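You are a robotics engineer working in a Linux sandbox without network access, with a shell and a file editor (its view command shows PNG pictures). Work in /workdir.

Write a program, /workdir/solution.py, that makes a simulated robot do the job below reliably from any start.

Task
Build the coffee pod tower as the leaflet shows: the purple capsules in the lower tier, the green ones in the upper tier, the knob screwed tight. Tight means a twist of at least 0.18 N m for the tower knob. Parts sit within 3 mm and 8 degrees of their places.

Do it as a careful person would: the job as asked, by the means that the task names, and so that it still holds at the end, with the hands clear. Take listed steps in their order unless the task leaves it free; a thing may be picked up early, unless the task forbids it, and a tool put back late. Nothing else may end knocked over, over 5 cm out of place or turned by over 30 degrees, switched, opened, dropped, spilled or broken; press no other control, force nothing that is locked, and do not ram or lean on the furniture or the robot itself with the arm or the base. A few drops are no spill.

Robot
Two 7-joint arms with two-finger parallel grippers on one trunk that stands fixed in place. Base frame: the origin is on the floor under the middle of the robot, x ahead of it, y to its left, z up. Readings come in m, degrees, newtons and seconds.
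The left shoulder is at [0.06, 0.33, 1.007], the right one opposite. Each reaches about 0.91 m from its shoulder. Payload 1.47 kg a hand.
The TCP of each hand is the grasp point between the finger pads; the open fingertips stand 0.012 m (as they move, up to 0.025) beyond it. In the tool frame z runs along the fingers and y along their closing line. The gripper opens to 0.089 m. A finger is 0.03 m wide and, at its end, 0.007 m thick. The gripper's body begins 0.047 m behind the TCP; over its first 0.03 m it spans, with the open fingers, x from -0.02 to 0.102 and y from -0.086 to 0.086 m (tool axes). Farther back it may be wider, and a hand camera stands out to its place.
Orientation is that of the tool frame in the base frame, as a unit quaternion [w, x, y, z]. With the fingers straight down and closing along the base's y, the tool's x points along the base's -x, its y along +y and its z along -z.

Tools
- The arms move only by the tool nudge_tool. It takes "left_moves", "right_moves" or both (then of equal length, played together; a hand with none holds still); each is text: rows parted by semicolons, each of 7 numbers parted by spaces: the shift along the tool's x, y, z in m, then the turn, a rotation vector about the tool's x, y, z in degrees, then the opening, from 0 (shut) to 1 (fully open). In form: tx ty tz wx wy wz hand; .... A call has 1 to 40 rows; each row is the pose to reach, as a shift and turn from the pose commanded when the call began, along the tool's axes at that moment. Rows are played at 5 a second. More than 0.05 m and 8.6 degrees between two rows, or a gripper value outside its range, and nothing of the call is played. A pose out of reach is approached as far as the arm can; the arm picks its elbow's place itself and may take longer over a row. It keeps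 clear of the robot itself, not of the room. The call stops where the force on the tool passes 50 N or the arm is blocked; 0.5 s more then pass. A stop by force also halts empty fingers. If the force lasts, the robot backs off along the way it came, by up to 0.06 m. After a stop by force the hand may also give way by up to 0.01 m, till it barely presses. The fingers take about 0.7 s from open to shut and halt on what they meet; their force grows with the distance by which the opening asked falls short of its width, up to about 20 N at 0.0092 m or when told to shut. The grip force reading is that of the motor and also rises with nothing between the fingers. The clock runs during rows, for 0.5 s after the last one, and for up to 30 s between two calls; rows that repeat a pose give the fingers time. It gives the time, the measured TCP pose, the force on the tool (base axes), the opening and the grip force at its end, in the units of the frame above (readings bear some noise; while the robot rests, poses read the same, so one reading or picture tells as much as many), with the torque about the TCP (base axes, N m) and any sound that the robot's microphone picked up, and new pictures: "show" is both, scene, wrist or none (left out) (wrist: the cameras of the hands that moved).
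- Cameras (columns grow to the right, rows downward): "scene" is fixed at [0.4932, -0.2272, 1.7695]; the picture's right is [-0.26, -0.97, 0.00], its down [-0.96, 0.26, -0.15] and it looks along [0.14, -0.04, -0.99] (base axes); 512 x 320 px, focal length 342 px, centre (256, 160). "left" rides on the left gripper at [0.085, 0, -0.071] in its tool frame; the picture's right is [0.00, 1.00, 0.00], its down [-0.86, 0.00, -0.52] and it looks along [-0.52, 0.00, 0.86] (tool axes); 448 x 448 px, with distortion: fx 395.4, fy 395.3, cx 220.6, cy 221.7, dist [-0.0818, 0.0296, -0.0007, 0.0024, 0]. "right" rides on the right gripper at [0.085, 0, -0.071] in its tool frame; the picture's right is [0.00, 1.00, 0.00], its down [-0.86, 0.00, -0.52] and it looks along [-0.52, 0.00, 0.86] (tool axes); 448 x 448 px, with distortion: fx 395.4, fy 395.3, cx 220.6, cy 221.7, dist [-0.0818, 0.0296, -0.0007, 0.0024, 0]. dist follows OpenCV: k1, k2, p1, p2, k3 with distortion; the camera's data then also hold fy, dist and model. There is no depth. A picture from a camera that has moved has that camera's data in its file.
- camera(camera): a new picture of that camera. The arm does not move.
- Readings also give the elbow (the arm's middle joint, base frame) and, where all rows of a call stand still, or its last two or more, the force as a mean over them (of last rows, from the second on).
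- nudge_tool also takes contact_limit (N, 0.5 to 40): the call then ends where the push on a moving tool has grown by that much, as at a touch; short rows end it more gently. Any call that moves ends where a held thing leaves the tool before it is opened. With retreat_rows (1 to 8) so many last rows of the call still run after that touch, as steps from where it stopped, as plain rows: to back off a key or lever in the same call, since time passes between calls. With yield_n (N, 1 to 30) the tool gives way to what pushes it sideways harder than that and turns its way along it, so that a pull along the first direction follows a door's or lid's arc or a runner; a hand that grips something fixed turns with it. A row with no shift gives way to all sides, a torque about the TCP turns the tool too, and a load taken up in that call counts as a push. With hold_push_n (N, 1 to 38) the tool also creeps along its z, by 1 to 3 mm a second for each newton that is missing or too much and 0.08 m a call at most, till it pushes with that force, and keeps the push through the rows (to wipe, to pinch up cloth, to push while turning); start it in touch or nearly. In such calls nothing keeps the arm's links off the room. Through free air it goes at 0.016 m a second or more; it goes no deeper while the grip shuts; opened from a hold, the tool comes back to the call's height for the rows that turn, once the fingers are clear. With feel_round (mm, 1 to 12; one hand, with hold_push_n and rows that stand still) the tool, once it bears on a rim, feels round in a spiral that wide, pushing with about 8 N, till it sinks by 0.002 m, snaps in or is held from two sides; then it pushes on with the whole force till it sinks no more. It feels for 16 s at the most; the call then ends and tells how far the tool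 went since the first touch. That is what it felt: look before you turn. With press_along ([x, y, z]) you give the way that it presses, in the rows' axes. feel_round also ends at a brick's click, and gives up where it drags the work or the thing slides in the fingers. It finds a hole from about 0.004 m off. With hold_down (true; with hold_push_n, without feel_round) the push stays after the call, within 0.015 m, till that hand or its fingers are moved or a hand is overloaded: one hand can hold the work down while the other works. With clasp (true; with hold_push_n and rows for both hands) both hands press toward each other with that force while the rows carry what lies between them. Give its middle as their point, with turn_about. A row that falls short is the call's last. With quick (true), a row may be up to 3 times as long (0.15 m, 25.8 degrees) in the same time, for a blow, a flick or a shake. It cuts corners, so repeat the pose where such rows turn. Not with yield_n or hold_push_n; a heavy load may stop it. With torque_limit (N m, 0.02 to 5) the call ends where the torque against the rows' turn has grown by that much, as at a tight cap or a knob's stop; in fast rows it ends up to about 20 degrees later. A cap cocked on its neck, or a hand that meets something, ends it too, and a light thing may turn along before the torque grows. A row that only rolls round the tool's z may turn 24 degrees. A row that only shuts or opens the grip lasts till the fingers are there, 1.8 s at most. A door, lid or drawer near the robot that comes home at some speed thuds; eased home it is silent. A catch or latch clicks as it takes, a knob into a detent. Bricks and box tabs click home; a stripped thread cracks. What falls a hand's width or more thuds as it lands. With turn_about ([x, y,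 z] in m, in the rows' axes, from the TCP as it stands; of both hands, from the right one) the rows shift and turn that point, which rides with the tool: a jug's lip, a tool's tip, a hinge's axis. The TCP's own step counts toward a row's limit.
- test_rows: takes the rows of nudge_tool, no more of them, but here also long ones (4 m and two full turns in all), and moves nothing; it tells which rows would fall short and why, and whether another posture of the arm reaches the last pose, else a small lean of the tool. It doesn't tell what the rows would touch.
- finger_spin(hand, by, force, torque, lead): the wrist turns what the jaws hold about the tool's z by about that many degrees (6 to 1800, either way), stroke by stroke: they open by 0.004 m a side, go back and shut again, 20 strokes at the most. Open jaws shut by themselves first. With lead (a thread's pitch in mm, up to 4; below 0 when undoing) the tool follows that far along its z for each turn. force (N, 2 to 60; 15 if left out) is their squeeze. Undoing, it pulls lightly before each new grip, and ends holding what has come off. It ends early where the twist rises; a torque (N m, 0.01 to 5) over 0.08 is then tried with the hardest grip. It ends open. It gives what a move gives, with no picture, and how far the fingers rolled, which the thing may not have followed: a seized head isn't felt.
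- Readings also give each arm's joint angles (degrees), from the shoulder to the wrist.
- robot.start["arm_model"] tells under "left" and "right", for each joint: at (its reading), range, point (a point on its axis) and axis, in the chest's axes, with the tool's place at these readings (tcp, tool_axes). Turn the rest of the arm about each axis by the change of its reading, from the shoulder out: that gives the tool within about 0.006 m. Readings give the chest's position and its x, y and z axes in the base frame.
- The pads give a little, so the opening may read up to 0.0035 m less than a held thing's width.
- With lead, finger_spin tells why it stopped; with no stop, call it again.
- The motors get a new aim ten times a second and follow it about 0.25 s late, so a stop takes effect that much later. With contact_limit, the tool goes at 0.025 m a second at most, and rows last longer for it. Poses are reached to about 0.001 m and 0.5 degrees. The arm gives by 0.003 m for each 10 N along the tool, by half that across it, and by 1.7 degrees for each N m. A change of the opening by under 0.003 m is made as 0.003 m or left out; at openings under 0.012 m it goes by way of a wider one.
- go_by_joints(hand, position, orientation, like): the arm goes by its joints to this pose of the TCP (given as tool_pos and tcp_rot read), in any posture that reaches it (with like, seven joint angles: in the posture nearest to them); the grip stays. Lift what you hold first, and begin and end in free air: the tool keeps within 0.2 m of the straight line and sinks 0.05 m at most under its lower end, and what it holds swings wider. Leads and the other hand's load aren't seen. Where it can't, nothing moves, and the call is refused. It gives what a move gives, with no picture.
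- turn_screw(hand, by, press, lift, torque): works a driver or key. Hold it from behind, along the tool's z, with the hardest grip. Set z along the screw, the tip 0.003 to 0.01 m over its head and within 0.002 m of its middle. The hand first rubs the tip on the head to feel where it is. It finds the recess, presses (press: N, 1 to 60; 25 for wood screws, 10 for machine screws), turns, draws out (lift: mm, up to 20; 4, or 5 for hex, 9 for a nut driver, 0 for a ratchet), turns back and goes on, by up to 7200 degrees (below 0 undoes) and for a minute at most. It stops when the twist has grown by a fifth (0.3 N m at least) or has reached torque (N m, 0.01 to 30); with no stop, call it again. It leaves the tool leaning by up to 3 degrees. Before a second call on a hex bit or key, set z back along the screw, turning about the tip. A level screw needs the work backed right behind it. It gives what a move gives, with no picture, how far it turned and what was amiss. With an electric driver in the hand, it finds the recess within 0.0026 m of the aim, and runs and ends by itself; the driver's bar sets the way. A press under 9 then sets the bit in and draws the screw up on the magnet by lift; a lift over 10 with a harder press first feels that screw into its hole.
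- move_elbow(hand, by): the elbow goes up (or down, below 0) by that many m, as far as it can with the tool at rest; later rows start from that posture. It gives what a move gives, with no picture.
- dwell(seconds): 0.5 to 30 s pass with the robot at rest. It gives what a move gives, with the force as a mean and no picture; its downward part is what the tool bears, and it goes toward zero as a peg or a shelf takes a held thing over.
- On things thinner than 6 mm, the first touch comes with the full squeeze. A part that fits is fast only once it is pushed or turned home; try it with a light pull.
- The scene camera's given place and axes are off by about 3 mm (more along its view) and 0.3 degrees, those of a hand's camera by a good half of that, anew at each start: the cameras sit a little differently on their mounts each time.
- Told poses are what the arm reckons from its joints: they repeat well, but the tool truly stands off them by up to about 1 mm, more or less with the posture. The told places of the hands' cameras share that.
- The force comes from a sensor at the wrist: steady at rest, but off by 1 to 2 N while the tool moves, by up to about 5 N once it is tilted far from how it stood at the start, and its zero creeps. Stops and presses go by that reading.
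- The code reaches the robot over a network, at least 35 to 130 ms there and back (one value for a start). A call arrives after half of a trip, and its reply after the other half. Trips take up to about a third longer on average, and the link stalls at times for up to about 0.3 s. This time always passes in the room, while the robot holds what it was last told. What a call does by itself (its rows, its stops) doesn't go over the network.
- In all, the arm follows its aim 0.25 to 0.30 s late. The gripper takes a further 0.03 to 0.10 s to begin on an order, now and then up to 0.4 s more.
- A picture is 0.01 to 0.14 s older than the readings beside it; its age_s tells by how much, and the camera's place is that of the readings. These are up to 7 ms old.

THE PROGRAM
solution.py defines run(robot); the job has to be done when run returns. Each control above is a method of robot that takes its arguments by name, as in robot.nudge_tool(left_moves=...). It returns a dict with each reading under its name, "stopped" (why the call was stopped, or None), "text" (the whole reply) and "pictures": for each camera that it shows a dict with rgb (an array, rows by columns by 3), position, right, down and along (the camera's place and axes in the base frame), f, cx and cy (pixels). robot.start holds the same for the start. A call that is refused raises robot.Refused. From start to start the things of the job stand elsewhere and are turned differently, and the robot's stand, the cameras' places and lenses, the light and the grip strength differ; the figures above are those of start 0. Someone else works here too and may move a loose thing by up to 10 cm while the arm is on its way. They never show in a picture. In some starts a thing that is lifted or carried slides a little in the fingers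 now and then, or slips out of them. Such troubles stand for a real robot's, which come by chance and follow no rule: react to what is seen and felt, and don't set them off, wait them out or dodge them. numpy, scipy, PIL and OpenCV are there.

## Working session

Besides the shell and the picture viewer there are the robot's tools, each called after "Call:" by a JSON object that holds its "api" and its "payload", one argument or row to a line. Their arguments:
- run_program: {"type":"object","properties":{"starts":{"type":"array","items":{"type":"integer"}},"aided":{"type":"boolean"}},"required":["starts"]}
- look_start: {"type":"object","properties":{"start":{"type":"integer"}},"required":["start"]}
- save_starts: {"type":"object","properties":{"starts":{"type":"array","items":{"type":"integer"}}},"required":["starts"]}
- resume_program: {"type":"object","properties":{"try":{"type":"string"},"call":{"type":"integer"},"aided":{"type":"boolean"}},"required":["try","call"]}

Start 0 reads:
t: 0.0
left_tool_pos: [0.4624, -0.0111, 1.0723]
left_tcp_rot: [0.0, 0.0, 1.0, 0.0]
left_wrist_force: [0.0, 0.0, 0.0]
left_ft_torque: [0.0, 0.0, 0.0]
left_width: 0.0888
left_gripper_force: 0.1
left_joint angles: [31.1, 10.0, 10.3, 87.6, -1.8, 82.6, -138.4]
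left_elbow: [0.1421, 0.2689, 1.2871]
right_tool_pos: [0.4645, -0.4447, 1.053]
right_tcp_rot: [-0.001, 0.0, 1.0, 0.001]
right_wrist_force: [0.0, 0.0, 0.0]
right_ft_torque: [0.0, 0.0, 0.0]
right_width: 0.0888
right_gripper_force: 0.1
right_joint angles: [-65.2, -16.3, 43.1, 114.7, 11.4, 77.7, 154.3]
right_elbow: [0.0741, -0.2739, 1.2991]
chest position: [-0.0001, -0.0001, 1.0071]
chest axes: [[1.0, 0.0004, 0.0], [-0.0004, 1.0, 0.0], [0.0, 0.0, 1.0]]
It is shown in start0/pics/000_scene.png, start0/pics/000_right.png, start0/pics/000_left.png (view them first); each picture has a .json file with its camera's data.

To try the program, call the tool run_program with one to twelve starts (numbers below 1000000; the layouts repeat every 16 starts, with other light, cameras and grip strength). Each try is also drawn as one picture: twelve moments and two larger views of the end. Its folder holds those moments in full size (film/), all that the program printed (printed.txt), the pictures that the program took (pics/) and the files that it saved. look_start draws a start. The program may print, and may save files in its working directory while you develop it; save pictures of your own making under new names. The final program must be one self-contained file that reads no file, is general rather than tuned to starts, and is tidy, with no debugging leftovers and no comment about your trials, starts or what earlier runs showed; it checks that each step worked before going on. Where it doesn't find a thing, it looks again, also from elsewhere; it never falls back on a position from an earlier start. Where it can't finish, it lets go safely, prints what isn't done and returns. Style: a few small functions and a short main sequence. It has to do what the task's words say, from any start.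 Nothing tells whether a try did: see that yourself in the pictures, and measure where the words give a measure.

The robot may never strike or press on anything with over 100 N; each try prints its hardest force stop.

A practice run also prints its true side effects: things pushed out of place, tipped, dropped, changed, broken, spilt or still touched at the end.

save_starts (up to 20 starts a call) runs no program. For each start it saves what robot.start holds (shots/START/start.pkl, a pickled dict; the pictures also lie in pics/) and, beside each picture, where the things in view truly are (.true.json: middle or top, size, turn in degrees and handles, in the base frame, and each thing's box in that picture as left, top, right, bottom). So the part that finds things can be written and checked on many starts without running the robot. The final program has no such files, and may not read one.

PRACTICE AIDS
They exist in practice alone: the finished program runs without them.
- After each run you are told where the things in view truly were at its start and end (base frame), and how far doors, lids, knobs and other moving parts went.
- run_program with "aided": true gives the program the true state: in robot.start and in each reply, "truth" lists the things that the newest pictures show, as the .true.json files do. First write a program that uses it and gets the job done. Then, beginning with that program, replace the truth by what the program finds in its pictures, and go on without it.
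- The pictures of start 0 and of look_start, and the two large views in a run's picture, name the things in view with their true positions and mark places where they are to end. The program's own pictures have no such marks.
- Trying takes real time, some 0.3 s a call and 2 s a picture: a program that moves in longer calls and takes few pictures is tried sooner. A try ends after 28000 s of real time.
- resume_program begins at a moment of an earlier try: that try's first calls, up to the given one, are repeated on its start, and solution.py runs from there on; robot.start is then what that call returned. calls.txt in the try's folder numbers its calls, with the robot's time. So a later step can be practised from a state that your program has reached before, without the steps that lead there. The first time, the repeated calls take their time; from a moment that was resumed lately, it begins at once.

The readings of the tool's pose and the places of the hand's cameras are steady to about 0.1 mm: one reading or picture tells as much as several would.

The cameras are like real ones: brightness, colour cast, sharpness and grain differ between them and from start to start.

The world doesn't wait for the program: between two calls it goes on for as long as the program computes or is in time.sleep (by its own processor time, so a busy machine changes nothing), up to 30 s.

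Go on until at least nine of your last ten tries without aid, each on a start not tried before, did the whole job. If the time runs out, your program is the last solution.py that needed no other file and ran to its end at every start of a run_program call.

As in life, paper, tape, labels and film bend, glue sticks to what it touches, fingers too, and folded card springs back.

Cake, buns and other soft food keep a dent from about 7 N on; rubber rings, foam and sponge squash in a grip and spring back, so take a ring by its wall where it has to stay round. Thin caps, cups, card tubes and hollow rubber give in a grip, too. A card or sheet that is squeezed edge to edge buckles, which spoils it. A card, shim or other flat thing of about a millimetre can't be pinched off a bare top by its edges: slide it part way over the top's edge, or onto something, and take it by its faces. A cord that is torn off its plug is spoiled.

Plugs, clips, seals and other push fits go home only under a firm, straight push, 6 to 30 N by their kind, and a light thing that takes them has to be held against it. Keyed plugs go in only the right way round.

```bash
cd /workdir; ls -laR . | head -50; cat start0/pics/*.json; nproc; python3 -c "import cv2, scipy, numpy; print(cv2.__version__, scipy.__version__, numpy.__version__)"
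```

```text
.:
total 16
drwxr-xr-x  4 agent agent 4096 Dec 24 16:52 .
drwxr-xr-x 22 root  root  4096 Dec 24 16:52 ..
drwxr-xr-x  2 agent agent 4096 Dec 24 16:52 pics
drwxr-xr-x  3 agent agent 4096 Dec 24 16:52 start0

./pics:
total 8
drwxr-xr-x 2 agent agent 4096 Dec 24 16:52 .
drwxr-xr-x 4 agent agent 4096 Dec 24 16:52 ..

./start0:
total 12
drwxr-xr-x 3 agent agent 4096 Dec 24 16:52 .
drwxr-xr-x 4 agent agent 4096 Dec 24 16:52 ..
drwxr-xr-x 2 agent agent 4096 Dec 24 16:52 pics

./start0/pics:
total 856
drwxr-xr-x 2 agent agent   4096 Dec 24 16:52 .
drwxr-xr-x 3 agent agent   4096 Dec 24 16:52 ..
-rw-r--r-- 1 agent agent    273 Jan  1  1970 000_left.json
-rw-r--r-- 1 agent agent 256073 Jan  1  1970 000_left.png
-rw-r--r-- 1 agent agent    275 Jan  1  1970 000_right.json
-rw-r--r-- 1 agent agent 327986 Jan  1  1970 000_right.png
-rw-r--r-- 1 agent agent    199 Jan  1  1970 000_scene.json
-rw-r--r-- 1 agent agent 262842 Jan  1  1970 000_scene.png
{"position": [0.3761, -0.0111, 1.1416], "right": [0.0018, 1.0, -0.0], "down": [0.8556, -0.0015, 0.5177], "along": [0.5177, -0.001, -0.8556], "f": 395.4, "cx": 220.6, "cy": 221.7, "fy": 395.3, "dist": [-0.0818, 0.0296, -0.0007, 0.0024, 0], "model": "radial", "age_s": 0.103}{"position": [0.3795, -0.4444, 1.1239], "right": [0.0025, 1.0, 0.0021], "down": [0.8565, -0.0032, 0.5162], "along": [0.5162, 0.0005, -0.8565], "f": 395.4, "cx": 220.6, "cy": 221.7, "fy": 395.3, "dist": [-0.0818, 0.0296, -0.0007, 0.0024, 0], "model": "radial", "age_s": 0.119}{"position": [0.4932, -0.2272, 1.7695], "right": [-0.2584, -0.966, 0.0], "down": [-0.9556, 0.2556, -0.1466], "along": [0.1416, -0.0379, -0.9892], "f": 342.1, "cx": 256.0, "cy": 160.0, "age_s": 0.097}2
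4.12.0 1.16.1 2.3.5
```

View /workdir/start0/pics/000_scene.png

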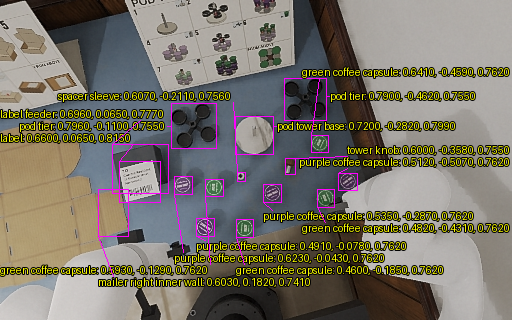

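View /workdir/start0/pics/000_right.png

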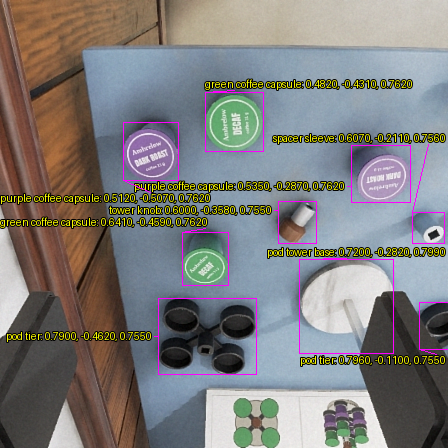

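View /workdir/start0/pics/000_left.png

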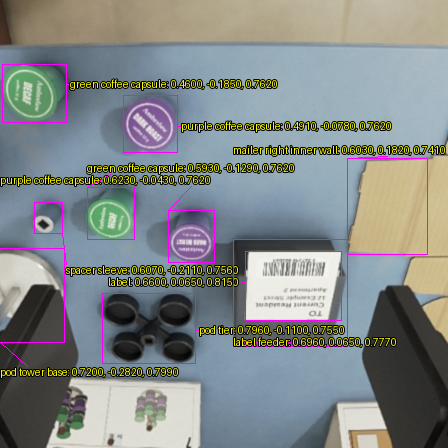

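Call:
{"api": "save_starts", "payload": {
  "starts": [0,1,2,3,4,5,6,7,8,9,10,11,12,13,14,15]
}}

```text
shots/0: start.pkl, pics/000_scene.true.json, pics/000_right.true.json, pics/000_left.true.json
shots/1: start.pkl, pics/000_scene.true.json, pics/000_right.true.json, pics/000_left.true.json
shots/2: start.pkl, pics/000_scene.true.json, pics/000_right.true.json, pics/000_left.true.json
shots/3: start.pkl, pics/000_scene.true.json, pics/000_right.true.json, pics/000_left.true.json
shots/4: start.pkl, pics/000_scene.true.json, pics/000_right.true.json, pics/000_left.true.json
shots/5: start.pkl, pics/000_scene.true.json, pics/000_right.true.json, pics/000_left.true.json
shots/6: start.pkl, pics/000_scene.true.json, pics/000_right.true.json, pics/000_left.true.json
shots/7: start.pkl, pics/000_scene.true.json, pics/000_right.true.json, pics/000_left.true.json
shots/8: start.pkl, pics/000_scene.true.json, pics/000_right.true.json, pics/000_left.true.json
shots/9: start.pkl, pics/000_scene.true.json, pics/000_right.true.json, pics/000_left.true.json
shots/10: start.pkl, pics/000_scene.true.json, pics/000_right.true.json, pics/000_left.true.json
shots/11: start.pkl, pics/000_scene.true.json, pics/000_right.true.json, pics/000_left.true.json
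shots/12: start.pkl, pics/000_scene.true.json, pics/000_right.true.json, pics/000_left.true.json
shots/13: start.pkl, pics/000_scene.true.json, pics/000_right.true.json, pics/000_left.true.json
shots/14: start.pkl, pics/000_scene.true.json, pics/000_right.true.json, pics/000_left.true.json
shots/15: start.pkl, pics/000_scene.true.json, pics/000_right.true.json, pics/000_left.true.json
```

```bash
cd /workdir; ls shots/0 shots/0/pics; cat shots/0/pics/000_scene.true.json; echo; python3 -c "
import pickle
s=pickle.load(open('shots/0/start.pkl','rb'))
for k,v in s.items():
    if k=='pictures':
        for c,p in v.items(): print(c,{a:(b if a!='rgb' else b.shape) for a,b in p.items()})
    else: print(k,v)
"
```

```text
shots/0:
pics
start.pkl

shots/0/pics:
000_left.json
000_left.png
000_left.true.json
000_right.json
000_right.png
000_right.true.json
000_scene.json
000_scene.png
000_scene.true.json
{"time_s": 0.0, "things": [{"name": "pod tower base", "centre": [0.72, -0.282, 0.799], "size": [0.116, 0.116, 0.117], "yaw": -94.0, "tilt": 0, "foot_top_z": [0.74, 0.857], "box": [235, 116, 273, 154]}, {"name": "pod tier", "centre": [0.796, -0.11, 0.755], "size": [0.121, 0.121, 0.03], "yaw": 0.0, "tilt": 0, "foot_top_z": [0.74, 0.77], "box": [171, 103, 216, 148]}, {"name": "purple coffee capsule", "centre": [0.491, -0.078, 0.762], "size": [0.05, 0.05, 0.045], "yaw": 42.0, "tilt": 0, "foot_top_z": [0.74, 0.785], "box": [196, 218, 214, 236]}, {"name": "purple coffee capsule", "centre": [0.623, -0.043, 0.762], "size": [0.05, 0.05, 0.045], "yaw": -92.0, "tilt": 0, "foot_top_z": [0.74, 0.785], "box": [174, 176, 192, 194]}, {"name": "purple coffee capsule", "centre": [0.535, -0.287, 0.762], "size": [0.05, 0.05, 0.045], "yaw": -79.0, "tilt": 0, "foot_top_z": [0.74, 0.785], "box": [263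, 184, 281, 202]}, {"name": "purple coffee capsule", "centre": [0.512, -0.507, 0.762], "size": [0.05, 0.05, 0.045], "yaw": 110.0, "tilt": 0, "foot_top_z": [0.74, 0.785], "box": [338, 173, 357, 190]}, {"name": "pod tier", "centre": [0.79, -0.462, 0.755], "size": [0.121, 0.121, 0.03], "yaw": -99.0, "tilt": 0, "foot_top_z": [0.74, 0.77], "box": [284, 78, 326, 120]}, {"name": "green coffee capsule", "centre": [0.482, -0.431, 0.762], "size": [0.05, 0.05, 0.045], "yaw": -173.0, "tilt": 0, "foot_top_z": [0.74, 0.785], "box": [317, 189, 334, 207]}, {"name": "green coffee capsule", "centre": [0.46, -0.185, 0.762], "size": [0.05, 0.05, 0.045], "yaw": -18.0, "tilt": 0, "foot_top_z": [0.74, 0.785], "box": [236, 219, 253, 237]}, {"name": "green coffee capsule", "centre": [0.641, -0.459, 0.762], "size": [0.05, 0.05, 0.045], "yaw": 140.0, "tilt": 0, "foot_top_z": [0.74, 0.785], "box": [311, 135, 328, 152]}, {"name": "green coffee capsule", "centre": [0.593, -0.129, 0.762], "size": [0.05, 0.05, 0.045], "yaw": 164.0, "tilt": 0, "foot_top_z": [0.74, 0.785], "box": [205, 179, 223, 196]}, {"name": "spacer sleeve", "centre": [0.607, -0.211, 0.756], "size": [0.022, 0.022, 0.032], "yaw": -52.0, "tilt": 0, "foot_top_z": [0.74, 0.772], "box": [237, 172, 245, 181]}, {"name": "tower knob", "centre": [0.6, -0.358, 0.755], "size": [0.03, 0.03, 0.043], "yaw": 150.0, "tilt": 90, "foot_top_z": [0.74, 0.77], "box": [285, 158, 295, 174]}, {"name": "label", "centre": [0.66, 0.065, 0.815], "size": [0.095, 0.095, 0.0], "yaw": -90.0, "tilt": 0, "foot_top_z": [0.814, 0.816], "box": [119, 161, 160, 202]}, {"name": "label feeder", "centre": [0.696, 0.065, 0.777], "size": [0.12, 0.118, 0.075], "yaw": -90.0, "tilt": 0, "foot_top_z": [0.74, 0.815], "box": [112, 144, 168, 193]}, {"name": "mailer right inner wall",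 "centre": [0.603, 0.182, 0.741], "handles": [[0.603, 0.156, 0.741]], "moves": "turns", "axis": [-1.0, 0.0, 0.0], "pivot": [0.603, 0.216, 0.741], "now": 0.0, "shut_open": [90.0, 0.0], "box": [98, 189, 128, 236]}]}
stopped None
text t: 0.0
left_tool_pos: [0.4624, -0.0111, 1.0723]
left_tcp_rot: [0.0, 0.0, 1.0, 0.0]
left_wrist_force: [0.0, 0.0, 0.0]
left_ft_torque: [0.0, 0.0, 0.0]
left_width: 0.0888
left_gripper_force: 0.1
left_joint angles: [31.1, 10.0, 10.3, 87.6, -1.8, 82.6, -138.4]
left_elbow: [0.1421, 0.2689, 1.2871]
right_tool_pos: [0.4645, -0.4447, 1.053]
right_tcp_rot: [-0.001, 0.0, 1.0, 0.001]
right_wrist_force: [0.0, 0.0, 0.0]
right_ft_torque: [0.0, 0.0, 0.0]
right_width: 0.0888
right_gripper_force: 0.1
right_joint angles: [-65.2, -16.3, 43.1, 114.7, 11.4, 77.7, 154.3]
right_elbow: [0.0741, -0.2739, 1.2991]
chest position: [-0.0001, -0.0001, 1.0071]
chest axes: [[1.0, 0.0004, 0.0], [-0.0004, 1.0, 0.0], [0.0, 0.0, 1.0]]
t 0.0
left_tool_pos [0.4624, -0.0111, 1.0723]
left_tcp_rot [0.0, 0.0, 1.0, 0.0]
left_wrist_force [0.0, 0.0, 0.0]
left_ft_torque [0.0, 0.0, 0.0]
left_width 0.0888
left_gripper_force 0.1
left_joint angles [31.1, 10.0, 10.3, 87.6, -1.8, 82.6, -138.4]
left_elbow [0.1421, 0.2689, 1.2871]
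right_tool_pos [0.4645, -0.4447, 1.053]
right_tcp_rot [-0.001, 0.0, 1.0, 0.001]
right_wrist_force [0.0, 0.0, 0.0]
right_ft_torque [0.0, 0.0, 0.0]
right_width 0.0888
right_gripper_force 0.1
right_joint angles [-65.2, -16.3, 43.1, 114.7, 11.4, 77.7, 154.3]
right_elbow [0.0741, -0.2739, 1.2991]
chest position [-0.0001, -0.0001, 1.0071]
chest axes [[1.0, 0.0004, 0.0], [-0.0004, 1.0, 0.0], [0.0, 0.0, 1.0]]
scene {'position': array([ 0.4932, -0.2272,  1.7695]), 'right': array([-0.2584, -0.966 ,  0.    ]), 'down': array([-0.9556,  0.2556, -0.1466]), 'along': array([ 0.1416, -0.0379, -0.9892]), 'f': 342.1, 'cx': 256.0, 'cy': 160.0, 'age_s': 0.097, 'rgb': (320, 512, 3)}
right {'position': array([ 0.3795, -0.4444,  1.1239]), 'right': array([0.0025, 1.    , 0.0021]), 'down': array([ 0.8565, -0.0032,  0.5162]), 'along': array([ 5.162e-01,  5.000e-04, -8.565e-01]), 'f': 395.4, 'cx': 220.6, 'cy': 221.7, 'fy': 395.3, 'dist': array([-0.0818,  0.0296, -0.0007,  0.0024,  0.    ]), 'model': 'radial', 'age_s': 0.119, 'rgb': (448, 448, 3)}
left {'position': array([ 0.3761, -0.0111,  1.1416]), 'right': array([ 0.0018,  1.    , -0.    ]), 'down': array([ 0.8556, -0.0015,  0.5177]), 'along': array([ 0.5177, -0.001 , -0.8556]), 'f': 395.4, 'cx': 220.6, 'cy': 221.7, 'fy': 395.3, 'dist': array([-0.0818,  0.0296, -0.0007,  0.0024,  0.    ]), 'model': 'radial', 'age_s': 0.103, 'rgb': (448, 448, 3)}
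arm_model {'left': {'at': [31.13, 10.02, 10.33, 87.58, -1.81, 82.56, -138.44], 'range': [[-175.0, 175.0], [-116.0, 118.0], [-175.0, 175.0], [-3.0, 181.0], [-175.0, 175.0], [-95.0, 178.0], [-175.0, 175.0]], 'point': [[0.06, 0.33, 0.0], [0.06, 0.33, 0.0], [0.1036, 0.3036, 0.2885], [0.1423, 0.2693, 0.2795], [0.4057, 0.0393, 0.312], [0.4057, 0.0393, 0.312], [0.4626, -0.0111, 0.215]], 'axis': [[0.0, 0.0, -1.0], [0.5169, 0.856, 0.0], [-0.149, 0.0899, -0.9847], [0.6597, 0.7509, -0.0312], [-0.7423, 0.6575, 0.1295], [0.6631, 0.7486, 0.0002], [-0.0002, -0.0001, 1.0]], 'slides': [False, False, False, False, False, False, False], 'tcp': [0.4626, -0.0111, 0.0652], 'tool_axes': [[-1.0, -0.0005, -0.0002], [-0.0005, 1.0, 0.0001], [0.0002, 0.0001, -1.0]]}, 'right': {'at': [-65.18, -16.29, 43.07, 114.66, 11.39, 77.74, 154.27], 'range': [[-175.0, 175.0], [-116.0, 118.0], [-175.0, 175.0], [-3.0, 181.0], [-175.0, 175.0], [-95.0, 178.0], [-175.0, 175.0]], 'point': [[0.06, -0.33, 0.0], [0.06, -0.33, 0.0], [0.0255, -0.2554, 0.2812], [0.0735, -0.2738, 0.292], [0.3961, -0.4124, 0.2928], [0.3961, -0.4124, 0.2928], [0.4645, -0.4452, 0.1957]], 'axis': [[0.0, 0.0, 1.0], [0.9076, 0.4198, 0.0], [-0.1178, 0.2546, 0.9598], [0.3878, 0.9016, -0.1916], [0.8799, -0.424, -0.2143], [0.4344, 0.9007, 0.0013], [-0.0012, 0.002, -1.0]], 'slides': [False, False, False, False, False, False, False], 'tcp': [0.4643, -0.4449, 0.0459], 'tool_axes': [[-1.0, 0.0003, 0.0012], [0.0003, 1.0, 0.002], [-0.0012, 0.002, -1.0]]}}
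```

```bash
cd /workdir; mkdir -p v; python3 -c "
from PIL import Image
for g in range(4):
    W=Image.new('RGB',(2048,1280))
    for i in range(4):
        im=Image.open(f'shots/{g*4+i}/pics/000_scene.png').resize((1024,640),Image.LANCZOS)
        W.paste(im,((i%2)*1024,(i//2)*640))
    W.save(f'v/scenes{g}.png')
"
```

```text
(no output)
```

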